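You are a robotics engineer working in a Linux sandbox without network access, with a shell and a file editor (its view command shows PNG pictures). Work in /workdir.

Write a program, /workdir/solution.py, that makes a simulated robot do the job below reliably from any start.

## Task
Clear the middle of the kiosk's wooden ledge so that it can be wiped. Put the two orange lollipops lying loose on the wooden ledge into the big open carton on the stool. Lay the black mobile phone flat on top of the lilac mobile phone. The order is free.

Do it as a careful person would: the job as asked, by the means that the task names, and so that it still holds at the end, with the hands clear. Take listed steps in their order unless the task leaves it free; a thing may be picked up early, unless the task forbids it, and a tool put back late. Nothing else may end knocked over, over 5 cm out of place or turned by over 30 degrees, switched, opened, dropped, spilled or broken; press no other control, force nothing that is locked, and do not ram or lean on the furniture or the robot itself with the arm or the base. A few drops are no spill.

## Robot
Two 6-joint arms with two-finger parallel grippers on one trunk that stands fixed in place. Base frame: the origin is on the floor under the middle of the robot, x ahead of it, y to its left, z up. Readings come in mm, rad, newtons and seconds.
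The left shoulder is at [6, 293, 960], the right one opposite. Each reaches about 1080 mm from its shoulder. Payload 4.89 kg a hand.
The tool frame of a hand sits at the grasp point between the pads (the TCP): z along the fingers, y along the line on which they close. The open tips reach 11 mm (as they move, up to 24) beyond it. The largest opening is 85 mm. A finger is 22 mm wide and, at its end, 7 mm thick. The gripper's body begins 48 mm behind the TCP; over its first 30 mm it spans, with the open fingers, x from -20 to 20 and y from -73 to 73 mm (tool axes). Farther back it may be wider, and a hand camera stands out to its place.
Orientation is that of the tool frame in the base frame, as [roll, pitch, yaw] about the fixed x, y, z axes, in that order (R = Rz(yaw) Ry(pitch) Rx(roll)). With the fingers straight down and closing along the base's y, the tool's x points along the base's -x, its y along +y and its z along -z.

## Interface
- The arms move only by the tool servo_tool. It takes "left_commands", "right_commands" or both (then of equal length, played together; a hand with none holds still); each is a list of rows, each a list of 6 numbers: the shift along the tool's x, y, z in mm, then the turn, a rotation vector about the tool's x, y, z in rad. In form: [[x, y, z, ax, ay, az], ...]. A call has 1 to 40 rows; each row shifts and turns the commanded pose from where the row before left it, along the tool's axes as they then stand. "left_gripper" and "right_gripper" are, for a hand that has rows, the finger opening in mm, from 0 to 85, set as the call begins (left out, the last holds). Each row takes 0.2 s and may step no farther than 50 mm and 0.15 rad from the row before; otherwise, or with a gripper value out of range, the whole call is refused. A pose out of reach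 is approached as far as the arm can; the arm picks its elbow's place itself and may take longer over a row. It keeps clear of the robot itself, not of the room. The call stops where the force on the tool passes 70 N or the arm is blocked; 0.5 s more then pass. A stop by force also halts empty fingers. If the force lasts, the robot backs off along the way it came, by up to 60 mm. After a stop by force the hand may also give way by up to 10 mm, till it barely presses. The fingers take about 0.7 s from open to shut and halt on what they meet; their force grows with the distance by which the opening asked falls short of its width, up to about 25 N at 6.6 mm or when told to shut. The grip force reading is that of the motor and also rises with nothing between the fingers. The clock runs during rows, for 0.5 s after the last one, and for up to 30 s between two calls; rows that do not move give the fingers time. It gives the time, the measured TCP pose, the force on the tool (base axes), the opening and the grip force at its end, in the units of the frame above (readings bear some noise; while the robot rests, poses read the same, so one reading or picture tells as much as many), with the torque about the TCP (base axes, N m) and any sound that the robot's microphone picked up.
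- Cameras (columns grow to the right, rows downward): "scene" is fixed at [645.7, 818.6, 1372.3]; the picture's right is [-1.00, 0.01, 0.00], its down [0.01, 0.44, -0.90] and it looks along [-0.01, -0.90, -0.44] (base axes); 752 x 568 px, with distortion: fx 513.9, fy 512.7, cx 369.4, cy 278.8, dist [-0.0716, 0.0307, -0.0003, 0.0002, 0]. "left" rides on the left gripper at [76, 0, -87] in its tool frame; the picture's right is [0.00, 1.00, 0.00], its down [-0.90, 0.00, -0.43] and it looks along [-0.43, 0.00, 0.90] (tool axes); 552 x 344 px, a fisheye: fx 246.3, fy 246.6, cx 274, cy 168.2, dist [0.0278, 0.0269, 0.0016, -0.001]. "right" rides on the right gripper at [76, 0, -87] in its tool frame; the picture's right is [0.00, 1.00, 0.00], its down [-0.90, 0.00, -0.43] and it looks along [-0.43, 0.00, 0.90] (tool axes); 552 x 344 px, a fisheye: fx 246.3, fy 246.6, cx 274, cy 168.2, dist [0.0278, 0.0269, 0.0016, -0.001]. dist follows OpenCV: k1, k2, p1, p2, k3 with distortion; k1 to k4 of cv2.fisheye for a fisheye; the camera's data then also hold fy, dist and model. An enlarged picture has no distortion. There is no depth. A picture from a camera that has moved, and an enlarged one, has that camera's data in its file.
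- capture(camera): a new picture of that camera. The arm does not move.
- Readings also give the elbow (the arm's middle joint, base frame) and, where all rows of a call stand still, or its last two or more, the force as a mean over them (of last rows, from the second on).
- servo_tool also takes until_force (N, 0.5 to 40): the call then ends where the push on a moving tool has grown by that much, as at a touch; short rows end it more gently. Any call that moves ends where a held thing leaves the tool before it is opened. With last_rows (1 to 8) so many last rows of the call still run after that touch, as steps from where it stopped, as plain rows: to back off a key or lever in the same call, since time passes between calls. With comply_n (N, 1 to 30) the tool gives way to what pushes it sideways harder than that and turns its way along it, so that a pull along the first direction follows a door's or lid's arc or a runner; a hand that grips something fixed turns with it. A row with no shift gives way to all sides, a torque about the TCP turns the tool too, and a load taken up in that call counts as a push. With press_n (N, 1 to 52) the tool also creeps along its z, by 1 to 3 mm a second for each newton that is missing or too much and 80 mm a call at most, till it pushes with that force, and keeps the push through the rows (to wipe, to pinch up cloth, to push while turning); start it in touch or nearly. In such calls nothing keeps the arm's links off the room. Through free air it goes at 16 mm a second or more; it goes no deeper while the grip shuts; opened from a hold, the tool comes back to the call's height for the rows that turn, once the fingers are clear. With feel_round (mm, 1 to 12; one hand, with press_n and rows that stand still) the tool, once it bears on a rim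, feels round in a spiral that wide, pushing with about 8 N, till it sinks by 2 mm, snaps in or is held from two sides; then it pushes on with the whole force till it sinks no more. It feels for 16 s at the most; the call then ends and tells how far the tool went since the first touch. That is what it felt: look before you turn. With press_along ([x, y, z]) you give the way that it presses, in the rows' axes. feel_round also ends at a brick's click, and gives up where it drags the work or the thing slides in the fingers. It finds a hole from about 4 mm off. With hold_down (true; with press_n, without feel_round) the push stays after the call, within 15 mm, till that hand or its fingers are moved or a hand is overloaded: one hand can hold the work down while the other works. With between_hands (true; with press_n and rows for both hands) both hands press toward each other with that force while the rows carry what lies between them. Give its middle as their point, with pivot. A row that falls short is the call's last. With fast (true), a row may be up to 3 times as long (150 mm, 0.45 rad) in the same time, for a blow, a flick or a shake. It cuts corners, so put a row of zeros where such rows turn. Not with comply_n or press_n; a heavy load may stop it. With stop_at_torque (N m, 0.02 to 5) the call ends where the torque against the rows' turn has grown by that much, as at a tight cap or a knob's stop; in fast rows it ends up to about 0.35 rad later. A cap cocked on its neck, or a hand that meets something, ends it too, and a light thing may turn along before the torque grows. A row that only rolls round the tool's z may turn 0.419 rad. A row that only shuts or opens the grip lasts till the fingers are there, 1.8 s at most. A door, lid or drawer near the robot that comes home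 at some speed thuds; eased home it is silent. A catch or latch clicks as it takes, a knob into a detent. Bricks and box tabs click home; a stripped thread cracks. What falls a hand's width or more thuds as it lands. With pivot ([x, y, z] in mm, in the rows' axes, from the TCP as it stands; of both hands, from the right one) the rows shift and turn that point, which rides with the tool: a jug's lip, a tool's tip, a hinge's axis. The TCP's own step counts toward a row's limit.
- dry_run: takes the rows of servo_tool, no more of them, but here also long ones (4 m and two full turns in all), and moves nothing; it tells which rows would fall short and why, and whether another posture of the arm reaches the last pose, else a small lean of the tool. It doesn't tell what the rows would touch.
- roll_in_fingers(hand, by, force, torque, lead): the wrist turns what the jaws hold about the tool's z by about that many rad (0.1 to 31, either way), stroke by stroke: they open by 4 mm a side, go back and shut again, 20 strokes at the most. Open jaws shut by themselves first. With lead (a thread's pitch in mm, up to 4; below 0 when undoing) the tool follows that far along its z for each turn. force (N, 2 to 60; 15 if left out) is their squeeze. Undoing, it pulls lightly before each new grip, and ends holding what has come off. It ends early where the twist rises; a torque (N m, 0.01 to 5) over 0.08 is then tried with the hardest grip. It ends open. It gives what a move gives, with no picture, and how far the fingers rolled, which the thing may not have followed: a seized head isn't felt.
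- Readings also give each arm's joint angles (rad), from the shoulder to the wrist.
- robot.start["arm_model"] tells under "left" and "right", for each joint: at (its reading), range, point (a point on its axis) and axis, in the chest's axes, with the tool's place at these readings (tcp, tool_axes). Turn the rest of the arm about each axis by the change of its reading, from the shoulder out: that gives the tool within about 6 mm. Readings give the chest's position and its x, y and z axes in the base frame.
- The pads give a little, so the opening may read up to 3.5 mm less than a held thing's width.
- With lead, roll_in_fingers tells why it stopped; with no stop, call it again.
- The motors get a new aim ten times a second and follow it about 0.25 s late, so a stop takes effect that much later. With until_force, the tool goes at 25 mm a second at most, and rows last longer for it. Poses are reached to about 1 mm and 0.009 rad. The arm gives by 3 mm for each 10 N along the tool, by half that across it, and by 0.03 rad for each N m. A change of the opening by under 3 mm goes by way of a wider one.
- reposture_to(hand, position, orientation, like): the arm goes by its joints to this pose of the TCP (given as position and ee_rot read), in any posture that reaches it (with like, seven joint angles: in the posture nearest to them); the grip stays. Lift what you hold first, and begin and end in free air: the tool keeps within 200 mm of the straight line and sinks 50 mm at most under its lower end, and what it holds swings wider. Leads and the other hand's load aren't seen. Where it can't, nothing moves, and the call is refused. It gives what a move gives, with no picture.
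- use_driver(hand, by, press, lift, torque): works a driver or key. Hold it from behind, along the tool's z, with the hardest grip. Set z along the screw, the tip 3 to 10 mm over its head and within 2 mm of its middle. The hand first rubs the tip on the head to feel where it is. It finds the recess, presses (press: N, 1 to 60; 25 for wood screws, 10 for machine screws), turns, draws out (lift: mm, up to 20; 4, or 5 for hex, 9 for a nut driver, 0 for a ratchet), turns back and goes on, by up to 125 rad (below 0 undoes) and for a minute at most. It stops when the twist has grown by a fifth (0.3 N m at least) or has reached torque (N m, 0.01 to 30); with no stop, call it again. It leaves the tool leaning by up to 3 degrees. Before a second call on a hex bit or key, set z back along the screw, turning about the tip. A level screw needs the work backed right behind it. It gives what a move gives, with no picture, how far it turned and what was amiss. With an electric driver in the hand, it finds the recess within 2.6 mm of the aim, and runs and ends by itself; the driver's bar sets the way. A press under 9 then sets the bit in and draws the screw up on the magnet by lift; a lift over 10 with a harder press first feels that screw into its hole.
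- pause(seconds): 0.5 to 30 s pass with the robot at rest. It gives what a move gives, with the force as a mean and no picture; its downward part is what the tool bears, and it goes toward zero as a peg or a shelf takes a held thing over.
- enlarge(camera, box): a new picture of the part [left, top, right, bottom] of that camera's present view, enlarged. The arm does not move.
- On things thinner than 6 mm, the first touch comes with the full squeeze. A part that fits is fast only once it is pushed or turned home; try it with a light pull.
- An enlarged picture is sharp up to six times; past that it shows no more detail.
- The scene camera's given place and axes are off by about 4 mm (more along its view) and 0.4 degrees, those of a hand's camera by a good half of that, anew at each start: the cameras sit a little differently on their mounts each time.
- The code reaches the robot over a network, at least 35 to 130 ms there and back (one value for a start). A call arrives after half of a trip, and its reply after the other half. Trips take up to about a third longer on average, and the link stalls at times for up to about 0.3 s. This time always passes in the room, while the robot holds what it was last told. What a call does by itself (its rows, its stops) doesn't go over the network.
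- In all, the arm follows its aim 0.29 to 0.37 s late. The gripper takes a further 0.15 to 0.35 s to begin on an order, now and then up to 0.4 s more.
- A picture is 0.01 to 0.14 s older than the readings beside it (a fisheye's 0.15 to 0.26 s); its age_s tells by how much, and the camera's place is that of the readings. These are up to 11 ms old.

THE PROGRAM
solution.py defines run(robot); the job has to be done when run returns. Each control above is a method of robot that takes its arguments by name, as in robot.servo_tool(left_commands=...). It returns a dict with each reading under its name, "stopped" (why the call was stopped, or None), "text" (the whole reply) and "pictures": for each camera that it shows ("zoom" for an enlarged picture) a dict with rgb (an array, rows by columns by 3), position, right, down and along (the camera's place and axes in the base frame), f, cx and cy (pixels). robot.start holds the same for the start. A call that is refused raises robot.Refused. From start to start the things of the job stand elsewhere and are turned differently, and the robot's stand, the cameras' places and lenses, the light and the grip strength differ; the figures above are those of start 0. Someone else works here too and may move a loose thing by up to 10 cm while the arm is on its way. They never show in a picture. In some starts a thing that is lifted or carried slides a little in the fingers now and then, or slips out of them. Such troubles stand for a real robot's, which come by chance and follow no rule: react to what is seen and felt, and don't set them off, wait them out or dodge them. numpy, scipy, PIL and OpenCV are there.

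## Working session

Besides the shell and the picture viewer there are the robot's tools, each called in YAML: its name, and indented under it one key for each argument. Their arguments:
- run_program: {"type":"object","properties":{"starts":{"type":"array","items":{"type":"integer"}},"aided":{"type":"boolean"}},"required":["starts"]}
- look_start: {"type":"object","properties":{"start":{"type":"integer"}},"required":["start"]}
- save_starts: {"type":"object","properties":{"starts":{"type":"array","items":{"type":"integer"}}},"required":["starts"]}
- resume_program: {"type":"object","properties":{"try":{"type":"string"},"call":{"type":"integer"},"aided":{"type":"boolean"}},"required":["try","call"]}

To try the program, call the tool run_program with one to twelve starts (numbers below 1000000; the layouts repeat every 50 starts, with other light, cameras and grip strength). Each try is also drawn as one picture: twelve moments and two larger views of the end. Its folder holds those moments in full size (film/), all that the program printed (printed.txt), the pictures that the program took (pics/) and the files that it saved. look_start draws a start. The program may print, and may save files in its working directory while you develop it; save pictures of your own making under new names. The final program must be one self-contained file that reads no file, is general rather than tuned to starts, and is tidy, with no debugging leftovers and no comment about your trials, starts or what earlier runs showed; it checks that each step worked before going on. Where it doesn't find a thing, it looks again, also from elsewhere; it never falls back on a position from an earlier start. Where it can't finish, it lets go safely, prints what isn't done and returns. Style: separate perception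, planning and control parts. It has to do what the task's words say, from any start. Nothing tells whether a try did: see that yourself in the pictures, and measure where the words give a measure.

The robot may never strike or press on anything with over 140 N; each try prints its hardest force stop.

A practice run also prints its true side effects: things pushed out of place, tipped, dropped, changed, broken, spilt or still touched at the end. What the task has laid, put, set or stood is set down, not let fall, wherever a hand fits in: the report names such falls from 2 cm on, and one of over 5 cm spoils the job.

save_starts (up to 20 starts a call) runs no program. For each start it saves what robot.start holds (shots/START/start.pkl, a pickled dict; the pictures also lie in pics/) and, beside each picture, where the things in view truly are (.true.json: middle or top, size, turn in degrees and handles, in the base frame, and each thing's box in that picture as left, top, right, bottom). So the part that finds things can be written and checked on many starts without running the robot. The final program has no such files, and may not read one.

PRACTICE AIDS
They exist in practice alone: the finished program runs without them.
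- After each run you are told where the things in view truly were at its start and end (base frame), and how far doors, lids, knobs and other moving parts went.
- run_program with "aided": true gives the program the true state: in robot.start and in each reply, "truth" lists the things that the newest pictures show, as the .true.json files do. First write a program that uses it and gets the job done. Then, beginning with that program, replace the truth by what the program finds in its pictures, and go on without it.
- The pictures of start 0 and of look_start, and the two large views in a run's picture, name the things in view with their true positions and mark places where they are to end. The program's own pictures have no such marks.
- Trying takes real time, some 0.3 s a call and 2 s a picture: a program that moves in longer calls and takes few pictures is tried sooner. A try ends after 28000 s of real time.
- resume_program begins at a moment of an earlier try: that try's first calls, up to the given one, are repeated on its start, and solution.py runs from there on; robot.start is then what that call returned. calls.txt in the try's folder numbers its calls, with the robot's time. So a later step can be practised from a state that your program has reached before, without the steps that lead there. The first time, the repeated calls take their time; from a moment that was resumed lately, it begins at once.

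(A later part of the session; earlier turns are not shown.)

```bash
cd /workdir && cat src/b_perception.py
```

```text
# ======================================================================================
# Perception
# ======================================================================================

class View:
    """A picture of a hand's fisheye camera, with the parts that the hand and its load hide masked out."""

    def __init__(self, picture, tool, opening, camera_offset=(0.0, 0.0, 0.0)):
        self.picture = picture
        self.position = picture["position"] + tool.axes @ camera_offset
        self.axes = np.array([picture["right"], picture["down"], picture["along"]], float)
        self.rgb = np.asarray(picture["rgb"], np.float32)
        rows, columns = np.indices(self.rgb.shape[:2])
        self.free = (np.hypot(columns - picture["cx"], rows - picture["cy"]) < 1.13 * picture["f"]).astype(np.uint8)
        for piece in finger_segments(opening) + [PALM]:
            self.hide(tool.to_base(edge_points(piece, 8.0)))

    def hide(self, points, border=7):
        """Mask the convex outline of these points."""
        outline = cv2.convexHull(self.project(points).round().astype(np.int32))
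        cv2.fillConvexPoly(self.free, outline, 0)
        cv2.polylines(self.free, [outline], True, 0, 2 * border)

    def project(self, points):
        """The pixels (..., 2) at which points (..., 3) appear."""
        seen = (points - self.position) @ self.axes.T
        radius = np.maximum(length(seen[..., :2]), 1e-9)
        angle = np.arctan2(radius, seen[..., 2])
        spread = angle * np.polyval([*self.picture["dist"][::-1], 1.0], np.minimum(angle, 1.5) ** 2)
        return (seen[..., :2] * (spread / radius)[..., None] * (self.picture["f"], self.picture["fy"])
                + (self.picture["cx"], self.picture["cy"]))

    def sample(self, points):
        """The colours at the points (..., 3), and which of them are in sight."""
        pixels = self.project(points).astype(np.float32).reshape(len(points), -1, 2)
        colours = cv2.remap(self.rgb, pixels, None, cv2.INTER_LINEAR, borderMode=cv2.BORDER_REPLICATE)
        seen = cv2.remap(self.free, pixels, None, cv2.INTER_NEAREST) > 0
        return Colours(*np.moveaxis(colours.reshape(points.shape) + 1.0, -1, 0), seen.reshape(points.shape[:-1]))


@dataclass
class Colours:
    """Sampled colours. They are told apart by ratios, which hold in any light."""
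    red: np.ndarray
    green: np.ndarray
    blue: np.ndarray
    seen: np.ndarray

    @property
    def wooden(self):
        return self.seen & (self.red > 1.3 * self.green + 12) & (self.green > self.blue)

    @property
    def pale(self):
        return self.seen & (self.blue > 0.72 * self.red) & (self.green > 100)

    @property
    def lilac(self):
        return self.pale & (self.red + self.blue > 2.1 * self.green) & (self.blue > 0.97 * self.green)

    @property
    def dark(self):
        return self.seen & ~self.wooden & (self.green <= 100)

    @property
    def orange(self):
        hue = (self.green - self.blue) / np.maximum(self.red - self.blue, 1.0)
        return self.seen & (hue > 0.22) & (hue < 0.8) & (self.red > 1.15 * self.blue)

    @property
    def blue_or_green(self):
        return self.seen & (np.maximum(self.green, self.blue) > 1.15 * self.red + 5)


def measure_camera_offset(picture, tool, opening):
    """How far the camera sits from its given place (tool axes), judged by the open fingertips' light flanks."""
    view = View(picture, tool, opening)
    inner, outer = opening / 2 + 1.8, opening / 2 + 7.3
    root, end = tip_reach(opening) - 37.5, tip_reach(opening) - 2.5
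    borders = [((inner, root + 2), (inner, end - 3), 8, (1, 0)), ((outer, root + 2), (outer, end - 14), 8, (-1, 0)),
               ((inner + 1.5, root), (outer - 1.5, root), 4, (0, 1.5)),
               ((inner + 1.5, end), (outer - 1.5, end), 2, (0, -1.5))]
    marks = np.array([[(FINGER_HALF_WIDTH, side * y, z), (0, side * inward[0], inward[1])] for side in (-1, 1)
                      for first, last, count, inward in borders for y, z in np.linspace(first, last, count)])
    offset = np.zeros(3)
    for step, count, width in ((1.5, 7, 1.5), (0.5, 3, 0.8), (0.15, 4, 0.6)):
        offsets = offset + np.stack(combinations(*[np.arange(-count, count + 1) * step] * 3), axis=-1)
        inside, outside = (view.sample(tool.to_base(marks[:, 0] + depth * marks[:, 1] - offsets[:, None])).blue
                           for depth in (width, -width))
        offset = offsets[((inside - outside) / (inside + outside + 40)).mean(axis=1).argmax()]
    return offset


MAP_STEP = 2.0


def level_grid(x_range, y_range):
    """The points (rows, columns, 2) of a map whose rows run along x and whose columns along y."""
    return np.stack(np.meshgrid(np.arange(*x_range, MAP_STEP), np.arange(*y_range, MAP_STEP), indexing="ij"), axis=-1)


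def match_rectangle(grid, evidence, size, yaws, weight):
    """The centre, yaw and score of the rectangle that suits the evidence best.

    The weight of a point is a function of how far it lies outside the rectangle's outline.
    """
    reach = MAP_STEP * (length(size) / 2 // MAP_STEP + 6)
    offsets = level_grid((-reach, reach + 1), (-reach, reach + 1))
    matches = []
    for yaw in yaws:
        kernel = weight((np.abs(turned(offsets, -yaw)) - size / 2).max(axis=-1)).astype(np.float32)
        scores = cv2.filter2D(evidence.astype(np.float32), -1, kernel / kernel[kernel > 0].sum(),
                              borderType=cv2.BORDER_CONSTANT)
        matches.append((grid.reshape(-1, 2)[scores.argmax()], yaw, scores.max()))
    return max(matches, key=lambda match: match[2])


@dataclass
class BoxFit:
    centre: np.ndarray
    yaw: float
    in_sight: float          # length of the outline that the view shows
    borne_out: np.ndarray    # for each of the four sides, the length along which an edge was found


def fit_box(view, centre, yaw, size, heights, feature, tilt=(0.0, 0.0)):
    """Fit the outline of an upright box to where the feature rises on the way out of it."""
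    normals = unit(np.arange(4) * np.pi / 2)
    spans = [np.arange(6 - half, half - 5, 4.0) for half in np.tile(size[::-1] / 2, 2)]
    side = np.concatenate([np.full(len(span), index) for index, span in enumerate(spans)])
    along = np.concatenate(spans)
    outline = normals[side] * size / 2 + along[:, None] * normals[(side + 1) % 4]
    for reach, tolerance in ((12.0, 3.0), (7.0, 1.5), (5.0, 1.0)):
        points, outward = centre + turned(outline, yaw), turned(normals[side], yaw)
        z = np.where(dot(view.position[:2] - points, outward) > 0, *heights) + (points - centre) @ tilt
        offsets = np.arange(-reach - 3, reach + 3.1, 0.25)
        colours = view.sample(at_height(points[:, None] + offsets[:, None] * outward[:, None], z[:, None]))
        slope = gaussian_filter1d(feature(colours), 4.0, axis=1, order=1)
        peak = np.where(np.abs(offsets) <= reach, slope, -np.inf).argmax(axis=1)
        near_peak = np.abs(offsets - offsets[peak, None]) <= 3.0
        clear = ((slope * near_peak).sum(axis=1) > 14.0) & np.all(colours.seen | ~near_peak, axis=1)
        effect, miss = at_height(outward, -along / 50)[clear], offsets[peak][clear]
        change = np.zeros(3)
        for _ in range(8):
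            trust = 1 / (1 + ((miss - effect @ change) / tolerance) ** 2)
            change = np.linalg.solve((effect.T * trust) @ effect + 0.05 * np.eye(3), (effect.T * trust) @ miss)
        centre, yaw = centre + change[:2], yaw + change[2] / 50
    on_edge = side[clear][np.abs(miss - effect @ change) < 2.5]
    return BoxFit(centre, yaw, 4.0 * colours.seen.all(axis=1).sum(), 4.0 * np.bincount(on_edge, minlength=4))


# ---- The furniture -------------------------------------------------------------------

def fit_rim(view, carton):
    return fit_box(view, carton.centre, carton.yaw, CARTON_SIZE, (CARTON_RIM_Z,) * 2, lambda colours: -colours.red)


def refit_carton(view, carton):
    """The exact place of a carton that stands within about a centimetre of this one, or None."""
    fit = fit_rim(view, carton)
    far, left, _, right = fit.borne_out
    return Carton(fit.centre, fit.yaw) if far > 150 and left + right > 120 else None


def find_carton(view):
    """The carton, by the light cut edge of its rim."""
    grid = level_grid((200, 1000), (-350, 450))
    colours = view.sample(at_height(grid, CARTON_RIM_Z))
    ridges = cv2.morphologyEx(colours.green, cv2.MORPH_TOPHAT, np.ones((15, 15), np.uint8))
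    buff = colours.seen & (colours.red > 1.08 * colours.blue) & (colours.red < 1.45 * colours.green)
    centre, yaw, _ = match_rectangle(grid, np.minimum(ridges, 50.0) * buff, CARTON_SIZE,
                                     np.arange(-40, 41, 1.5) * DEG, lambda outside: np.abs(outside + 4) < 5)
    return refit_carton(view, Carton(centre, yaw))


def carton_has_moved(view, carton):
    fit = fit_rim(view, carton)
    return fit.borne_out.sum() < 0.3 * (fit.in_sight - 180)


def find_ledge(view):
    """The ledge, as a band of red wood of the known depth that ends at the foot of the wafer box."""
    grid = level_grid((700, 1250), (-500, 400))
    colours = view.sample(at_height(grid, LEDGE_Z))
    share = (colours.wooden & (colours.red > 1.7 * colours.green) & (colours.red > 90)).mean(axis=1)
    rows = round(LEDGE_DEPTH / MAP_STEP)
    rise = gaussian_filter1d(share, 1.5, order=1)
    band = np.convolve(share, np.ones(rows) / rows, "valid")[:-1]
    first = int(np.argmax(band + rise[:-rows] - rise[rows:]))
    printed = cv2.morphologyEx(colours.blue_or_green[first + 15:first + rows - 15].astype(np.uint8),
                               cv2.MORPH_OPEN, np.ones((25, 3), np.uint8))
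    foot = [grid[0, np.flatnonzero(row)[-1], 1] + 2.5 * MAP_STEP for row in printed if row.any()]
    return Ledge(grid[first, 0, 0], float(np.median(foot))) if band[first] > 0.15 and len(foot) > 45 else None


def ledge_grid(ledge, beyond=0.0):
    return level_grid((ledge.front - beyond, ledge.back + beyond), (ledge.right, ledge.right + LEDGE_OPEN_LENGTH))


def floor_grid(carton):
    long, wide = CARTON_SIZE / 2 - 10
    return carton.centre + turned(level_grid((-long, long), (-wide, wide)), carton.yaw)


# ---- The phones ----------------------------------------------------------------------

def match_phone(grid, evidence):
    centre, yaw, score = match_rectangle(grid, evidence, PHONE_SIZE, np.arange(-90, 90, 3) * DEG,
                                         lambda outside: np.select([outside < 0, outside < 8], [1.0, -0.5]))
    return Phone(centre, yaw) if score > 0.4 else None


def fit_phone(view, phone):
    """The exact place of a phone that lies within about a centimetre of this one, or None."""
    fit = fit_box(view, phone.centre, phone.yaw, PHONE_SIZE, (phone.bottom + 1, phone.top - 1),
                  lambda colours: colours.red - colours.green, phone.slope)
    found = fit.borne_out.sum() > max(60.0, 0.4 * fit.in_sight)
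    return replace(phone, centre=fit.centre, yaw=fit.yaw) if found else None


def find_lilac_phone(view, ledge):
    grid = ledge_grid(ledge, 40.0)
    colours = view.sample(at_height(grid, LEDGE_Z + PHONE_THICKNESS))
    rough = match_phone(grid, np.select([colours.lilac, colours.pale, colours.wooden], [1.0, 0.2, -1.0]))
    return rough and fit_phone(view, rough)


def settled(phone, beneath):
    """The phone at the height and slope at which it rests: on the ledge, on the other phone, or leaning on that."""
    points = np.concatenate([phone_outline(one.centre, one.yaw, 0.0, 40)[:, :2] for one in (phone, beneath)])
    shared = np.maximum(phone.outside(points), beneath.outside(points)) < 0.1
    if not np.any(shared & (np.minimum(phone.outside(points), beneath.outside(points)) < -3.0)):
        return Phone(phone.centre, phone.yaw)
    under = phone.outside(points) < 0.1
    *slope, height = linprog([0, 0, 1], -at_height(points[under] - phone.centre, 1.0),
                             -PHONE_THICKNESS * shared[under], bounds=[(-0.3, 0.3), (-0.3, 0.3), (0, None)]).x
    return Phone(phone.centre, phone.yaw, LEDGE_Z + height, tuple(slope))


def find_black_phone(view, ledge, lilac):
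    grid = ledge_grid(ledge, -4.0)
    colours = view.sample(at_height(grid, LEDGE_Z + PHONE_THICKNESS / 2))
    phone = match_phone(grid, np.select([colours.wooden | colours.lilac, colours.dark, colours.pale], [-1.0, 1.0, 0.1]))
    for _ in range(2):
        phone = phone and fit_phone(view, settled(phone, lilac) if lilac else phone)
    return phone


def shows_phone(view, phone):
    seen = fit_phone(view, phone)
    return seen is not None and length(seen.centre - phone.centre) < 8.0 and abs(seen.yaw - phone.yaw) < 5 * DEG


def lilac_phone_has_moved(view, ledge, lilac):
    """Whether lilac shows beside the place where that phone was seen, or wood within it."""
    grid = ledge_grid(ledge)
    colours = view.sample(at_height(grid, lilac.top))
    outside = lilac.outside(grid)
    wrong = (colours.lilac & (outside > 10) & (outside < 110)) | (colours.wooden & (outside < -10))
    return np.count_nonzero(wrong) * MAP_STEP ** 2 > 800


# ---- The lollipops -------------------------------------------------------------------

def orange_glow(colours):
    """High on the wrapper, and about equally low on wood, card and paper."""
    return colours.red - colours.blue / 2


def mean_of_seen(values, seen):
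    """The mean along the last axis. Where less than half is in sight, the rest counts as nothing."""
    return (values * seen).sum(axis=-1) / np.maximum(seen.sum(axis=-1), seen.shape[-1] / 2)


def sample_rings(view, middles, radii):
    """The colours (n, 20, radii) on circles that face the camera, round the middles (n, 3)."""
    sight = (middles - view.position) / length(middles - view.position)[:, None]
    right = np.cross(sight, view.axes[1])
    right /= length(right)[:, None]
    circle = unit(np.arange(20) * 18 * DEG) @ np.stack([right, np.cross(sight, right)], axis=1)
    return view.sample(middles[:, None, None] + circle[:, :, None] * radii[:, None])


def ball_contrasts(view, middles):
    """How much balls at these places (n, 3) stand out in each direction (n, 20), and where that is in sight."""
    colours = sample_rings(view, middles, BALL_RADIUS + np.arange(-5.0, 6.0, 2.0))
    inside, outside = orange_glow(colours)[..., :3].mean(axis=-1), orange_glow(colours)[..., 3:].mean(axis=-1)
    return np.clip(1 - outside / np.maximum(inside, 1), -0.5, 0.5), colours.seen.all(axis=-1)


def shows_ball(view, middle, least_green=0.0):
    """Whether there is a bright orange ball here, which stands out nearly all round."""
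    contrasts, seen = ball_contrasts(view, middle[None])
    wrapper = sample_rings(view, middle[None], np.array([4.0, 8.0, 11.0]))
    return (seen.mean() > 0.35 and np.percentile(contrasts[seen], 30) > 0.16
            and wrapper.orange[wrapper.seen].mean() > 0.6 and np.median(wrapper.green[wrapper.seen]) > least_green)


def stick_scores(view, balls, yaws, bottom):
    """How much sticks that run so from these balls (n, 2) stand out as thin yellow lines."""
    along = np.linspace(28, STICK_LENGTH - 2, 14)
    axis = Lollipop(balls[:, None], yaws[:, None], bottom).point(along)
    aside = at_height(unit(yaws + np.pi / 2), 0.0)[:, None, None] * np.array([-1.0, 1.0, -5.0, 5.0])[:, None]
    colours = view.sample(axis[:, :, None] + aside)
    yellow = colours.green - colours.blue
    ridge = (yellow[..., :2].mean(axis=-1) - yellow[..., 2:].max(axis=-1)) / (colours.red[..., 0] + 30)
    return mean_of_seen(np.clip(ridge, 0.0, 0.7), colours.seen.all(axis=-1))


def fit_lollipop(view, lollipop, steps):
    """The lollipop shifted and turned by up to three of each step to suit the view, and its stick's score."""
    for step in steps:
        x, y, turn = combinations(*[np.arange(-3, 4) * step] * 3)
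        balls, yaws = lollipop.ball + np.stack([x, y], axis=-1), lollipop.yaw + turn / 60
        ball = mean_of_seen(*ball_contrasts(view, at_height(balls, lollipop.bottom + BALL_RADIUS)))
        stick = stick_scores(view, balls, yaws, lollipop.bottom)
        best = np.argmax(ball + stick / 2)
        lollipop = replace(lollipop, ball=balls[best], yaw=yaws[best])
    return lollipop, stick[best]


def find_lollipops(view, grid, bottom):
    """The orange lollipops that lie at this height, with their balls within the map."""
    colours = view.sample(at_height(grid, bottom + BALL_RADIUS))
    glow, ground = orange_glow(colours), np.median(np.append(colours.green[colours.seen], 0.0))
    blobs = (cv2.GaussianBlur(glow, (0, 0), 3.5) - cv2.GaussianBlur(glow, (0, 0), 10.0)) * colours.seen
    peaks = (blobs == cv2.dilate(blobs, np.ones((9, 9)))) & (blobs > 8.0)
    yaws = np.arange(0, 360, 2) * DEG
    found = []
    for peak in grid[peaks][np.argsort(-blobs[peaks])[:40]]:
        yaw = yaws[stick_scores(view, np.tile(peak, (len(yaws), 1)), yaws, bottom).argmax()]
        lollipop, stick = fit_lollipop(view, Lollipop(peak, yaw, bottom), (2.5, 1.0, 0.4))
        new = all(length(lollipop.ball - other.ball) > 1.5 * BALL_RADIUS for other in found)
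        blur = length(lollipop.point(0.0) - view.position) / 250      # from afar the stick is thinner than a pixel
        if new and stick * max(blur, 1.0) > 0.14 and shows_ball(view, lollipop.point(0.0), 1.25 * ground):
            found.append(lollipop)
    return found


def shows_lollipop(view, lollipop):
    """Whether the lollipop is still in its place. The fingers may hide either its ball or its stick."""
    lollipop, stick = fit_lollipop(view, lollipop, (1.2,))
    return stick > 0.22 or shows_ball(view, lollipop.point(0.0))
```

```bash
cd /workdir && cat src/c_planning.py
```

```text
# ======================================================================================
# Planning
# ======================================================================================

class Arm:
    """Closed-form kinematics of one arm, elbow up. The left arm is the right one's mirror image."""

    def __init__(self, name, start):
        model = start["arm_model"][name]
        self.name = name
        self.mirror = np.array([1.0, -1.0 if name == "left" else 1.0, 1.0])
        base, shoulder, _, elbow, wrist, bend, roll = np.array(model["point"]) * self.mirror
        across, forward = np.array(model["axis"])[[1, 5]] * self.mirror
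        self.base = base + np.array(start["chest position"]) * self.mirror
        self.upper_arm = length(np.cross(elbow - shoulder, across))
        self.forearm = length(np.cross(wrist - elbow, across))
        self.side_offset = abs((bend - base) @ across)
        self.wrist_offset = abs((roll - bend) @ forward)
        self.hand_length = length(np.cross(np.array(model["tcp"]) * self.mirror - bend, forward))
        self.roll_limit = model["range"][-1][1] - 1.5 * DEG

    def joints(self, pose):
        """The joint angles for the pose(s), and by how much the arm could stretch further."""
        x, z = pose.axes[..., 0] * self.mirror, pose.axes[..., 2] * self.mirror
        centre = pose.position * self.mirror - self.hand_length * z - self.base
        radius = np.maximum(length(centre[..., :2]), self.side_offset)
        pan = np.arctan2(centre[..., 1], centre[..., 0]) - np.arcsin(self.side_offset / radius)
        ahead, across = at_height(unit(pan), 0.0), at_height(unit(pan + np.pi / 2), 0.0)
        offset = np.cross(z, across)
        offset /= length(offset)[..., None]
        wrist = centre - self.wrist_offset * offset
        out, up = dot(wrist, ahead), wrist[..., 2]
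        a, b = self.upper_arm, self.forearm
        elbow = np.arccos(np.clip((out ** 2 + up ** 2 - a ** 2 - b ** 2) / (2 * a * b), -1, 1))
        shoulder = np.arctan2(out, up) - np.arctan2(b * np.sin(elbow), a + b * np.cos(elbow))
        pitch = shoulder + elbow - np.arctan2(-offset[..., 2], dot(offset, ahead))
        bend = np.arccos(np.clip(dot(z, across), -1, 1))
        roll = np.arctan2(dot(x, np.cross(offset, z)), -dot(x, offset))
        return np.stack([pan, shoulder, elbow, pitch, bend, roll], axis=-1), a + b - np.hypot(out, up)

    def reaches(self, pose, spare=8.0):
        joints, slack = self.joints(pose)
        return (slack > spare) & (np.abs(joints[..., 5]) < self.roll_limit)

    def pose(self, joints):
        _, _, centre, across, offset = self._skeleton(joints)
        bend, roll = joints[..., 4:5], joints[..., 5:6]
        z = np.cos(bend) * across + np.sin(bend) * np.cross(across, offset)
        x = np.sin(roll) * np.cross(offset, z) - np.cos(roll) * offset
        position, x, z = (centre + self.hand_length * z) * self.mirror, x * self.mirror, z * self.mirror
        return Pose(position, np.stack([x, np.cross(z, x), z], axis=-1))

    def spheres(self, joints):
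        """Spheres that cover the arm with its joint housings up to the hand: middles (..., n, 3) and radii (n)."""
        elbow, wrist, centre, across, offset = self._skeleton(joints)
        bend = centre - self.wrist_offset * offset
        under_upper_arm = np.cross(across, elbow - self.base) / self.upper_arm
        under_forearm = np.cross(across, wrist - elbow) / self.forearm
        rows = [(wrist - 13 * across, 41, bend, 41, 7), (bend - 13 * offset, 41, centre, 41, 6),
                (wrist + 7 * across, 41, elbow + 7 * across, 58, 14),
                (wrist - 36 * across + 25 * under_forearm, 15, elbow + 7 * across, 58, 30)]
        for aside in (105, 142, 180):
            shift = aside * across + 34 * under_upper_arm
            rows.append(((self.base + elbow) / 2 + shift, 32, elbow + shift, 32, 10))
        spheres = [(a + (b - a) * share, thick + (thin - thick) * share)
                   for a, thick, b, thin, count in rows for share in np.linspace(0, 1, count)]
        normal = np.cross(across, offset)
        for cos, sin in unit(np.arange(12) * 30 * DEG):
            spheres += [(wrist - 36 * across + 25 * (cos * offset + sin * normal), 16),
                        (bend - 42 * offset + 25 * (cos * across + sin * normal), 16)]
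        middles, radii = zip(*spheres)
        return np.stack(middles, axis=-2) * self.mirror, np.array(radii, float)

    def _skeleton(self, joints):
        pan, shoulder = joints[..., 0], joints[..., 1:2]
        forearm = shoulder + joints[..., 2:3]
        pitch = forearm - joints[..., 3:4]
        ahead, across = at_height(unit(pan), 0.0), at_height(unit(pan + np.pi / 2), 0.0)
        elbow = self.base + self.upper_arm * (np.sin(shoulder) * ahead + np.cos(shoulder) * UP)
        wrist = elbow + self.forearm * (np.sin(forearm) * ahead + np.cos(forearm) * UP)
        offset = np.cos(pitch) * ahead - np.sin(pitch) * UP
        return elbow, wrist, wrist + self.side_offset * across + self.wrist_offset * offset, across, offset


@dataclass
class Block:
    """An upright box from which the robot keeps a margin."""
    centre: np.ndarray
    size: np.ndarray
    yaw: float
    bottom: float
    top: float
    margin: float

    @staticmethod
    def between(x, y, z, margin):
        return Block(np.array([np.mean(x), np.mean(y)]), np.array([x[1] - x[0], y[1] - y[0]]), 0.0, *z, margin)

    def bounds(self):
        half = np.abs(turned(self.size / 2 * [(1, 1), (1, -1)], self.yaw)).max(axis=0)
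        return (at_height(self.centre - half, self.bottom) - self.margin,
                at_height(self.centre + half, self.top) + self.margin)

    def distance(self, points):
        x, y = points[..., 0] - self.centre[0], points[..., 1] - self.centre[1]
        cos, sin = unit(self.yaw)
        u, v = np.abs(cos * x + sin * y) - self.size[0] / 2, np.abs(cos * y - sin * x) - self.size[1] / 2
        w = np.maximum(self.bottom - points[..., 2], points[..., 2] - self.top)
        outside = np.sqrt(np.maximum(u, 0) ** 2 + np.maximum(v, 0) ** 2 + np.maximum(w, 0) ** 2)
        return outside + np.minimum(np.maximum(np.maximum(u, v), w), 0) - self.margin


@dataclass
class Rod:
    """All points within a radius of a line piece; a ball if both ends are the same."""
    start: np.ndarray
    end: np.ndarray
    radius: float

    def bounds(self):
        return np.minimum(self.start, self.end) - self.radius, np.maximum(self.start, self.end) + self.radius

    def distance(self, points):
        way = self.end - self.start
        share = np.clip((points - self.start) @ way / max(way @ way, 1e-9), 0, 1)
        return length(points - self.start - share[..., None] * way) - self.radius


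def carton_obstacles(carton, margin=5.0, thickness=12.0):
    """The four walls, the rag that hangs over the left one, and the goods in the near half and along the right."""
    def block(place, size, top, gap):
        return Block(carton.centre + turned(place, carton.yaw), np.array(size), carton.yaw, 0.0, top, gap)

    long, wide = CARTON_SIZE
    end, side = long / 2 - 12 + thickness / 2, wide / 2 - 6 + thickness / 2
    return ([block((way * end, 0), (thickness, 2 * side), CARTON_RIM_Z, margin) for way in (-1, 1)]
            + [block((0, way * side), (2 * end + 12, thickness), CARTON_RIM_Z, margin) for way in (-1, 1)]
            + [block((long / 2 - 90, wide / 2), (175, 64), CARTON_RIM_Z + 30, margin),
               block((-long / 2, 0), (long + 50, wide), CARTON_FLOOR_Z + 100, max(margin, -5.0)),
               block((0, -wide / 2), (long, 106), CARTON_FLOOR_Z + 30, max(margin, -5.0))])


def kiosk_obstacles(ledge):
    """The ledge, the glass shelves with their goods, the racks at both ends and the sloping wafer box."""
    x, y, z = ledge.front, ledge.right, LEDGE_Z
    whole = (y - 350, y + 1000)
    blocks = [Block.between((x, ledge.back), whole, (0, z), 0.0),
              Block.between((x + 203, x + 600), whole, (z + 120, z + 132), 12.0),
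              Block.between((x + 270, x + 600), whole, (z + 120, z + 400), 12.0),
              Block.between((x + 203, x + 600), (y + 540, y + 1000), (z + 120, z + 200), 12.0),
              Block.between((x, x + 600), whole, (z + 550, z + 900), 15.0),
              Block.between((x - 5, x + 600), (y - 350, y - 85), (0, z + 900), 15.0),
              Block.between((x - 5, x + 600), (y + LEDGE_OPEN_LENGTH, y + 1000), (0, z + 900), 15.0)]
    for share in np.arange(0.5, 6) / 6:
        middle = x + 15 + 150 * share
        blocks.append(Block.between((middle - 13, middle + 13), (y - 90, y + 5 - 10 * share),
                                    (z, z + 41 + 27 * share), 1.5))
    return blocks


def phone_obstacle(phone):
    return Block(phone.centre, PHONE_SIZE, phone.yaw, phone.bottom, phone.top - 2.0, 2.0)


def lollipop_obstacles(lollipop):
    ball = lollipop.point(0.0)
    return [Rod(ball, ball, BALL_RADIUS + 1), Rod(ball, lollipop.point(STICK_LENGTH), STICK_RADIUS + 1)]


def obstacles_of(scene, without=()):
    """Everything in the scene that the robot must not touch, apart from the things named."""
    def counts(thing):
        return thing is not None and not any(thing is other for other in without)

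    found = carton_obstacles(scene.carton) if scene.carton else []
    found += kiosk_obstacles(scene.ledge) if scene.ledge else []
    found += [phone_obstacle(phone) for phone in (scene.black, scene.lilac) if counts(phone)]
    return found + [part for lollipop in scene.lollipops if counts(lollipop) for part in lollipop_obstacles(lollipop)]


WRIST_SPHERES = np.array([(0.0, 0.0, z, 41.0) for z in range(-120, -270, -20)])


@lru_cache(maxsize=None)
def hand_spheres(opening):
    """Points and spheres that outline the hand in the tool frame, one (x, y, z, radius) a row."""
    pieces = finger_segments(opening) + [PALM, SIDE_BOX, CAMERA_BODY]
    points = np.unique(np.concatenate([edge_points(piece, 24.0) for piece in pieces]).round(1), axis=0)
    round_parts = [(45, 0, -113, 8), (60, 0, -106, 8)]
    round_parts += [(*(30 * unit(angle)), -104, 9) for angle in np.arange(12) * 30 * DEG]
    return np.concatenate([at_height(points, 0.0), round_parts, WRIST_SPHERES])


AMPLE_ROOM = 25.0


def free_space(points, radii, obstacles):
    """For each set of spheres (sets, n, 3), the least room that it leaves to the obstacles, up to AMPLE_ROOM."""
    room = np.full(len(points), AMPLE_ROOM)
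    reach = (radii + AMPLE_ROOM)[:, None]
    lowest, highest = points.min(axis=0) - reach, points.max(axis=0) + reach
    for obstacle in obstacles:
        low, high = obstacle.bounds()
        near = np.all((highest > low) & (lowest < high), axis=1)
        if near.any():
            room = np.minimum(room, (obstacle.distance(points[:, near]) - radii[near]).min(axis=1))
    return room


def wrist_clearance(arm, poses, obstacles, carried=WRIST_SPHERES, spare=6.0):
    """The room that the arm and the spheres that it carries have at each pose: below 0 in a collision."""
    room = np.full(len(poses), -np.inf)
    joints, slack = arm.joints(poses)
    reached = np.flatnonzero(slack > spare)
    for first in range(0, len(reached), 150):
        some = reached[first:first + 150]
        links, link_radii = arm.spheres(joints[some])
        points = np.concatenate([poses[some].to_base(carried[:, :3]), links], axis=-2)
        room[some] = free_space(points, np.concatenate([carried[:, 3], link_radii]), obstacles)
    return room


def clearance(arm, poses, opening, obstacles, load=None, spare=6.0):
    """The room that arm, hand and load have at each pose: below 0 in a collision, -inf out of reach.

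    A load is given as spheres in the tool frame, one (x, y, z, radius) a row.
    """
    room = np.full(len(poses), -np.inf)
    carried = hand_spheres(round(opening)) if load is None else np.concatenate([hand_spheres(round(opening)), load])
    reached = arm.reaches(poses, spare)
    room[reached] = wrist_clearance(arm, poses[reached], obstacles, carried, spare)
    return room


def leaning_axes(heading, lean, camera_ahead):
    """Tool axes with the fingers leaning from straight down toward the heading, and closing level.

    The camera rides ahead of the fingers and above them, or else behind them and low.
    """
    heading, lean, camera_ahead = np.broadcast_arrays(heading, lean, camera_ahead)
    z = at_height(np.sin(lean)[..., None] * unit(heading), -np.cos(lean))
    y = at_height(unit(heading + np.where(camera_ahead, -np.pi / 2, np.pi / 2)), 0.0)
    return np.stack([np.cross(y, z), y, z], axis=-1)


def tips_at(point, heading, lean, camera_ahead, opening):
    """The leaning pose(s) in which the point lies midway between the fingertips' lowest corners."""
    axes = leaning_axes(heading, lean, camera_ahead)
    low_side = np.where(camera_ahead, -1.0, 1.0)[..., None] * axes[..., 0]
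    position = point - tip_reach(opening) * axes[..., 2] - FINGER_HALF_WIDTH * low_side
    return Pose(position, np.broadcast_to(axes, position.shape + (3,)))
```

```bash
cd /workdir && cat src/d_plans.py
```

```text
# ---- Ways from pose to pose ----------------------------------------------------------

def straight_path(start, end, step=25.0, turn=0.1):
    """Poses from after the start up to the end, along a straight line."""
    spin = Rotation.from_matrix(start.axes.T @ end.axes).as_rotvec()
    count = int(max(length(end.position - start.position) / step, length(spin) / turn)) + 1
    shares = np.linspace(0, 1, count + 1)[1:, None]
    return Pose(start.position + shares * (end.position - start.position),
                start.axes @ Rotation.from_rotvec(shares * spin).as_matrix())


def joint_path(arm, start, end, step=25.0, turn=0.12):
    """Poses from after the start up to the end, with all joints turning evenly."""
    first, last = arm.joints(start)[0], arm.joints(end)[0]
    probe = arm.pose(np.linspace(first, last, 21))
    shifts = length(np.diff(probe.position, axis=0))
    turns = Rotation.from_matrix(np.swapaxes(probe.axes[:-1], 1, 2) @ probe.axes[1:]).magnitude()
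    count = int(20 * max(shifts.max() / step, turns.max() / turn)) + 1
    return arm.pose(np.linspace(first, last, count + 1)[1:])


def raised(arm, pose, rise, retreat=0.0):
    """The pose moved up, and toward the shoulder by the retreat or by as much more as the reach asks."""
    inward = at_height((arm.base * arm.mirror - pose.position)[:2], 0.0)
    for extra in np.arange(0.0, 200.0, 3.0):
        moved = pose.shifted(rise * UP + (retreat + extra) * inward / length(inward))
        if arm.joints(moved)[1] > 5.0:
            break
    return moved


def plan_route(arm, start, end, opening, obstacles, load=None):
    """A free way as a list of legs: direct, or else by rising and drawing back at one or both ends."""
    def room(path):
        return clearance(arm, path, opening, obstacles, load, spare=0.0)

    needed = min(2.0, np.maximum(room(Pose.joined([start[None], end[None]])), -8.0).min() - 0.7)
    detours = [(0, 0), (LEDGE_Z + 75, 0), (LEDGE_Z + 120, 0), (LEDGE_Z + 160, 0), (LEDGE_Z + 160, 60),
               (LEDGE_Z + 200, 150)]
    for out, back in sorted(itertools.product(range(len(detours)), repeat=2), key=sum):
        leaving, arriving = detour_poses(arm, start, *detours[out]), detour_poses(arm, end, *detours[back])[::-1]

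        def legs(step):
            return ([straight_path(a, b, step) for a, b in zip(leaving, leaving[1:])]
                    + [joint_path(arm, leaving[-1], arriving[0], step, 0.004 * step)]
                    + [straight_path(a, b, step) for a, b in zip(arriving, arriving[1:])])

        if all(room(Pose.joined(legs(step))).min() >= needed for step in (32.0, 6.0)):
            return legs(32.0)
    return None


def detour_poses(arm, pose, height, retreat):
    poses = [pose]
    if height > pose.position[2]:
        poses.append(raised(arm, pose, height - pose.position[2]))
    if retreat:
        poses.append(raised(arm, poses[-1], 0.0, retreat))
    return poses


def parking_pose(arm, now):
    """A high pose on the arm's own side, with the hand rolled as it is now."""
    roll = np.clip(arm.joints(now)[0][5], -2.8, 2.8)
    return arm.pose(np.array([-0.25, -0.15, 1.4, 1.25, np.pi / 2, roll]))


def plan_view(arm, now, place, obstacles, opening=FULL_OPENING):
    """A pose, near in joint angles, whose camera is at or a little short of the place and looks down."""
    heading, lean, short = combinations(np.arange(-40, 41, 5) * DEG, np.array([25, 30, 36, 42]) * DEG,
                                        [0.0, 20.0, 40.0, 70.0, 100.0])
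    axes = leaning_axes(heading, lean, True)
    poses = Pose(place - np.outer(short, (1, 0, 0)) - axes @ CAMERA_BODY.mean(axis=0), axes)
    roll = arm.joints(poses)[0][:, 5]
    cost = (short / 20 + lean / (8 * DEG) + np.abs(heading) / (10 * DEG) + np.abs(roll - arm.joints(now)[0][5]) / 6
            + 10 * (np.abs(roll) > arm.roll_limit - 4 * DEG))
    best = cheapest(cost, clearance(arm, poses, opening, obstacles, spare=12.0) > 10.0)
    return None if best is None else poses[best]


def cheapest(cost, allowed):
    """The index of the allowed choice with the least cost, or None."""
    return int(np.argmin(np.where(allowed, cost, np.inf))) if np.any(allowed) else None


def descent_room(arm, poses, opening, obstacles, rise, load=None):
    """The least room on the way straight down to each pose."""
    room = clearance(arm, poses, opening, obstacles, load)
    for height in np.linspace(rise, 0, int(rise / 40) + 1, endpoint=False):
        free = room > 0
        room[free] = np.minimum(room[free],
                                clearance(arm, poses[free].shifted(height * UP), opening, obstacles, load, 4.0))
    return room


@dataclass
class Grasp:
    """Where the fingers close: at this pose, their tips just clear the support once they hold the thing."""
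    arm: Arm
    pose: Pose
    opening: float           # on the way in
    width: float             # of the thing


def moved_along(pose, origin, target, turn):
    """The pose(s) carried along with a thing that goes from the origin to the target (x, y) and turns."""
    spin = Rotation.from_rotvec(np.multiply.outer(turn, UP)).as_matrix()
    lever = pose.position - at_height(origin, 0.0)
    return Pose(at_height(target, 0.0) + (spin @ lever[..., None])[..., 0], spin @ pose.axes)


TIP_GAP = 0.6                # between the closed fingertips and the support


def lowest_tip(axes, opening):
    """How far the lowest fingertip corner lies above the TCP (below 0: under it)."""
    return (tip_reach(opening) * axes[..., 2, 2] - FINGER_HALF_WIDTH * np.abs(axes[..., 2, 0])
            - (opening / 2 + 7) * np.abs(axes[..., 2, 1]))


# ---- Lollipops -----------------------------------------------------------------------

RELEASE_GAP = 10.0           # by how much the fingers open to let go
CARTON_GIVE = 12.0           # how far a wall of the carton may be brushed aside where there is no other way


def plan_lollipop_grasp(arm, now, lollipop, scene):
    """The best grasp and its cost: round the ball where there is room, else on the stick next to it."""
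    others = obstacles_of(scene, without=[lollipop])
    ball, stick = lollipop_obstacles(lollipop)
    holds = [(0.0, 2 * BALL_RADIUS, 46.0, np.arange(-30, 31, 15) * DEG, stick, 0.0)]
    holds += [(along, 2 * STICK_RADIUS, 20.0, [0.0], ball, along / 10) for along in (32.0, 37.0, 43.0)]
    outward = np.arctan2(*(lollipop.ball - (arm.base * arm.mirror)[:2])[::-1])
    found = []
    for along, width, opening, skews, own_part, handicap in holds:
        heading, lean, skew, side = combinations(outward + np.arange(-45, 46, 15) * DEG, np.arange(0, 46, 4) * DEG,
                                                 skews, [-1.0, 1.0])
        z = leaning_axes(heading, lean, False)[..., 2]
        y = side[:, None] * np.cross(z, at_height(unit(lollipop.yaw + skew), 0.0))
        y /= length(y)[:, None]
        axes = np.stack([np.cross(y, z), y, z], axis=-1)
        spot = lollipop.point(along)
        lowest = np.minimum(lowest_tip(axes, width), lowest_tip(axes, opening))
        advance = (lollipop.bottom + TIP_GAP - lowest - spot[2]) / z[:, 2]
        poses = Pose(spot + advance[:, None] * z, axes)
        depth = tip_reach(width) + advance
        room = np.minimum(descent_room(arm, poses.shifted(5 * UP), opening, others, 40.0),
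                          clearance(arm, poses, width, [own_part]) + 1.0)
        roll = arm.joints(poses)[0][:, 5]
        cost = (handicap - depth / 2 - np.minimum(room, 5.0) + lean / (15 * DEG) + np.abs(skew) / (30 * DEG)
                + np.abs(roll - arm.joints(now)[0][5]) / 2 + 3 * (np.abs(roll) > arm.roll_limit - 5 * DEG))
        best = cheapest(cost, (room > 2.0) & (depth > 3.0))
        if best is not None:
            found.append((cost[best], Grasp(arm, poses[best], opening, width)))
    return min(found, key=lambda pair: pair[0], default=(np.inf, None))


def lollipop_spheres(lollipop):
    """The ball and beads along the stick, one (x, y, z, radius) a row."""
    along = np.linspace(0, STICK_LENGTH, 8)
    return at_height(lollipop.point(along), np.where(along > 0, STICK_RADIUS, BALL_RADIUS))


def roomiest_wrist_poses(arm, carton, walls):
    """For each lean of the hand and each place along the carton's floor, the pose midway between the walls."""
    along, forward, outward, across = combinations(np.arange(45.0, 151.0, 15.0), np.arange(-21, 22, 7) * DEG,
                                                   np.arange(0, 41, 5) * DEG, np.arange(-110.0, 80.0, 3.0))
    own_side = -arm.mirror[1]
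    axes = leaning_axes(np.arctan2(own_side * outward, forward), np.hypot(outward, forward), True)
    spots = carton.centre + turned(np.stack([along, own_side * across], axis=-1), carton.yaw)
    poses = Pose(at_height(spots, CARTON_FLOOR_Z + 5) - tip_reach(BALL_RADIUS) * axes[..., 2], axes)
    room = wrist_clearance(arm, poses, walls).reshape(-1, len(np.unique(across)))
    best = np.arange(len(room)) * room.shape[1] + room.argmax(axis=1)
    return poses[best[room.max(axis=1) > 0]]


def plan_lollipop_laying(arm, now, opening, load, scene):
    """The pose in which the held lollipop rests on the free part of the carton's floor, or None.

    The wrist only just fits between the walls, so the lollipop is turned and rolled to suit it.
    """
    walls = carton_obstacles(scene.carton, -CARTON_GIVE, thickness=120.0)
    wrists = roomiest_wrist_poses(arm, scene.carton, walls)
    index, spin = combinations(np.arange(len(wrists)), np.arange(0, 360, 15) * DEG)
    axes = wrists.axes[index] @ Rotation.from_rotvec(np.outer(spin, UP)).as_matrix()
    undersides = axes[:, 2] @ load[:, :3].T - load[:, 3]
    lowest = np.minimum(undersides.min(axis=1), lowest_tip(axes, opening))
    poses = Pose(at_height(wrists.position[index, :2], CARTON_FLOOR_Z - lowest), axes)
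    fall = np.maximum(undersides[:, 0], undersides.mean(axis=1) - 6.0) - lowest
    poses, fall = poses[fall < 11.0], fall[fall < 11.0]
    lying = [replace(part, radius=part.radius + 5) for other in scene.in_carton for part in lollipop_obstacles(other)]
    room = descent_room(arm, poses, opening + RELEASE_GAP, walls, 60.0, load)
    roll = np.abs(arm.joints(poses)[0][:, 5] - arm.joints(now)[0][5])
    best = cheapest(fall / 2 + roll - room,
                    (room > 0) & (clearance(arm, poses, opening + RELEASE_GAP, lying, load) > 0))
    return None if best is None else poses[best]


# ---- The phone -----------------------------------------------------------------------

PHONE_LEANS = np.arange(12, 49, 3) * DEG
PHONE_HOLD_BACK = 6.0        # the fingertips' low corners lie this far short of the phone's middle
PHONE_RELEASE_OPENING = 80.0
PHONE_LIFT = 24.0


@dataclass
class Laying:
    """A way to lay the held phone on the lilac one. The cost grows as the two are less in line."""
    lean: float
    camera_ahead: bool
    pose: Pose
    roll: float
    cost: float


def phone_spheres(phone):
    """Points round the lower and the upper edge, one (x, y, z, 0) a row."""
    return at_height(np.concatenate([phone_outline(phone.centre, phone.yaw, z) for z in (phone.bottom, phone.top)]), 0)


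def lies_on(upper, lower):
    return upper.bottom > lower.top - 0.5 and length(upper.centre - lower.centre) < 18.0


def holding_pose(centre, heading, bottom, lean, camera_ahead):
    """The pose(s) of a hand that holds a level phone by its long sides."""
    tips = at_height(centre - PHONE_HOLD_BACK * unit(heading), bottom + TIP_GAP)
    return tips_at(tips, heading, lean, camera_ahead, PHONE_SIZE[1] - 1)


def plan_layings(arm, scene):
    """For each way of holding the phone, the best laying on either side of the wrist's dead angle."""
    lilac = scene.lilac
    obstacles = obstacles_of(scene, without=[scene.black, lilac])
    skews = np.array([0, 2, 4, 6, 9, 12, 16, 21, 27, 34, 42, 51, 62, 75, 90]) * DEG
    skew, aside = combinations(np.concatenate([skews, -skews[1:]]), [0.0, 3.0, 5.0, 7.0, 9.0, 11.0, 14.0])
    cost = np.abs(skew) / DEG + aside * 0.7
    skew, aside, cost = (values[np.argsort(cost)] for values in (skew, aside, cost))
    heading = wrapped(lilac.yaw + skew - 15 * DEG, np.pi) + 15 * DEG
    centre = lilac.centre + np.outer(aside, (0, 1))
    outline = phone_outline(centre, heading, lilac.top + 1)
    fits = free_space(outline, np.zeros(outline.shape[1]), obstacles) > 2.0
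    layings = []
    for lean, camera_ahead in itertools.product(PHONE_LEANS, (False, True)):
        poses = holding_pose(centre, heading, lilac.top, lean, camera_ahead)
        free = fits & (descent_room(arm, poses, PHONE_RELEASE_OPENING, obstacles, PHONE_LIFT - PHONE_THICKNESS) > 0)
        roll = arm.joints(poses)[0][:, 5]
        for branch in (roll < 0, roll >= 0):
            best = cheapest(cost, free & branch)
            if best is not None:
                layings.append(Laying(lean, camera_ahead, poses[best], roll[best], cost[best]))
    return sorted(layings, key=lambda laying: laying.cost + laying.lean / (8 * DEG))


def can_take(arm, poses, laying, obstacles):
    """Whether a phone can be taken up in these poses and brought to the laying."""
    possible = np.abs(arm.joints(poses)[0][:, 5] - laying.roll) < np.pi
    possible[possible] = descent_room(arm, poses[possible], FULL_OPENING, obstacles, PHONE_LIFT) > 0
    return possible


def plan_phone_grasp(arm, scene, layings):
    """A grasp of the black phone where it lies and the laying that goes with it, or None."""
    phone = scene.black
    sunk = replace(scene.lilac, bottom=LEDGE_Z - 3.0)       # a fingertip may come to rest on the lilac phone
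    obstacles = obstacles_of(replace(scene, black=None, lilac=sunk))
    tilt = Rotation.from_rotvec([phone.slope[1], -phone.slope[0], 0.0]).as_matrix()
    for laying in layings:
        level = holding_pose(np.zeros(2), phone.yaw + np.array([0, np.pi]), 0.0, laying.lean, laying.camera_ahead)
        poses = Pose(at_height(phone.centre, phone.bottom) + level.position @ tilt.T, tilt @ level.axes)
        poses = poses.shifted(np.outer(np.maximum(0.0, LEDGE_Z + TIP_GAP - poses.position[:, 2]
                                                  - lowest_tip(poses.axes, PHONE_SIZE[1])), UP))
        for index in np.flatnonzero(can_take(arm, poses, laying, obstacles)):
            return Grasp(arm, poses[index], FULL_OPENING, PHONE_SIZE[1]), laying
    return None


@dataclass
class Stroke:
    """Both fingertips press on the phone and slide it over the ledge along this path."""
    arm: Arm
    opening: float
    path: Pose


# Fingertips that are closer together turn the phone less readily: (opening, mm of sliding for each degree).
STROKE_OPENINGS = ((85.0, 0.9), (65.0, 1.9), (45.0, 3.2))


class SlidePlanner:
    """Plans strokes that bring the black phone to where it can be taken up."""

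    GRID = np.array([8.0, 12.0, 5 * DEG])
    EFFORT = np.array([8.0, 12.0, 7.0])      # of one grid step in x, y and heading
    CHANGE_OF_ARM = 12.0

    def __init__(self, taker, scene, layings):
        ledge = scene.ledge
        steps = (np.arange(ledge.front + 55, ledge.back - 54, self.GRID[0]),
                 np.arange(ledge.right + 60, ledge.right + LEDGE_BARE_LENGTH - 40, self.GRID[1]),
                 np.arange(-100 * DEG, 140 * DEG, self.GRID[2]))
        x, y, self.heading = combinations(*steps)
        self.centre = np.stack([x, y], axis=-1)
        self.obstacles = obstacles_of(scene, without=[scene.black])
        notes = Block.between((ledge.front, ledge.back), ledge.right + np.array([LEDGE_BARE_LENGTH, LEDGE_OPEN_LENGTH]),
                              (LEDGE_Z, LEDGE_Z + 12), 0.0)
        self.in_the_way = [part for part in self.obstacles if part.bounds()[1][2] > LEDGE_Z] + [notes]
        self.room = self._phone_room(self.centre, self.heading)
        takeable = np.zeros(len(x), bool)
        for laying in layings:
            open_cases = np.flatnonzero(~takeable & (self.room > 4.0))
            poses = holding_pose(self.centre[open_cases], self.heading[open_cases], LEDGE_Z,
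                                 laying.lean, laying.camera_ahead)
            takeable[open_cases] = can_take(taker, poses, laying, self.obstacles)
        takeable = takeable.reshape([len(values) for values in steps])
        self.possible = takeable.any()
        depth = distance_transform_edt(takeable, sampling=self.EFFORT)
        self.remaining = (distance_transform_edt(depth < min(11.0, depth.max()), sampling=self.EFFORT)
                          - np.minimum(depth, 20.0)).ravel()

    def _phone_room(self, centre, heading):
        outline = phone_outline(centre, heading, LEDGE_Z + 4)
        return free_space(outline, np.zeros(outline.shape[1]), self.in_the_way)

    def plan(self, arms, phone, visited):
        """The stroke that leaves the least to do, or None. It shuns places that led nowhere before."""
        if not self.possible:
            return None
        travel, turn = length(self.centre - phone.centre), wrapped(self.heading - phone.yaw, np.pi)
        cost = self.remaining + 0.08 * travel
        for earlier in visited + [phone]:
            apart = np.hypot(length(self.centre - earlier.centre), 80 * wrapped(self.heading - earlier.yaw, np.pi))
            cost = cost + np.maximum(0, np.where(self.remaining > 0, 30, 10) - apart)
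        least_travel = np.maximum(8.0, STROKE_OPENINGS[0][1] * np.abs(turn) / DEG)
        worth_trying = (self.room > 4.0) & (travel >= least_travel) & (travel < 150)
        choices = sorted((cost[end] + rank * self.CHANGE_OF_ARM, rank, end)
                         for rank in range(len(arms)) for end in np.flatnonzero(worth_trying))
        presses = [[self._presses(arm, phone, opening) for opening, _ in STROKE_OPENINGS] for arm in arms]
        for _, rank, end in choices:
            for (opening, need), starts in zip(STROKE_OPENINGS, presses[rank]):
                if len(starts) and travel[end] >= need * abs(turn[end]) / DEG:
                    path = self._stroke_path(arms[rank], phone, self.centre[end], turn[end], opening, starts)
                    if path is not None:
                        return Stroke(arms[rank], opening, path)
        return None

    def _presses(self, arm, phone, opening):
        """The free poses with both fingertips well on the phone's face, the most central and upright first."""
        outward = np.arctan2(*(phone.centre - (arm.base * arm.mirror)[:2])[::-1])
        short, lean, heading, camera_ahead = combinations(
            [0.0, 12.0, 24.0], np.arange(12, 53, 5) * DEG, outward + np.arange(-63, 64, 7) * DEG, [False, True])
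        middle = phone.centre - short[:, None] * unit(heading)
        span = (opening / 2 + 3.5) * unit(heading + np.pi / 2)
        tips = turned(np.stack([middle - span, middle + span]) - phone.centre, -phone.yaw)
        poses = tips_at(at_height(middle, LEDGE_Z + PHONE_THICKNESS), heading, lean, camera_ahead, opening)
        poses = poses[np.all(np.abs(tips) < PHONE_SIZE / 2 - 8, axis=(0, 2))]
        return poses[descent_room(arm, poses, opening, self.obstacles, 15.0) > 0]

    def _stroke_path(self, arm, phone, centre, turn, opening, starts):
        def carried(poses, share):
            middle = phone.centre + np.multiply.outer(share, centre - phone.centre)
            return moved_along(poses, phone.centre, middle, share * turn)

        starts = starts[arm.reaches(carried(starts, 1.0))]
        if not len(starts):
            return None
        shares = np.linspace(0, 1, int(max(length(centre - phone.centre) / 5, abs(turn) / 0.04)) + 2)
        room = self._phone_room(phone.centre + np.outer(shares, centre - phone.centre), phone.yaw + shares * turn)
        if room.min() < min(3.0, room[0] - 0.5):
            return None
        for index in np.flatnonzero(descent_room(arm, carried(starts, 1.0), opening, self.obstacles, 15.0) > 0):
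            path = carried(starts[index], shares)
            smooth = np.abs(np.diff(arm.joints(path)[0][:, 5])).max() < 1.0
            if smooth and clearance(arm, path, opening, self.obstacles).min() > 0:
                return path
        return None


def plan_phone_step(taker, other, scene, visited):
    """A grasp with its laying, or else a stroke that leads toward one, or None.

    The phones are laid the less in line, the more strokes it has taken or if there is no other way.
    """
    layings = plan_layings(taker, scene)
    least = min((laying.cost for laying in layings), default=0.0)
    for allowance in (7.0 + 5.0 * max(0, len(visited) - 2), 100.0):
        good = [laying for laying in layings if laying.cost <= least + allowance]
        plan = (plan_phone_grasp(taker, scene, good)
                or SlidePlanner(taker, scene, good).plan([taker, other], scene.black, visited))
        if plan:
            return plan
    return None
```

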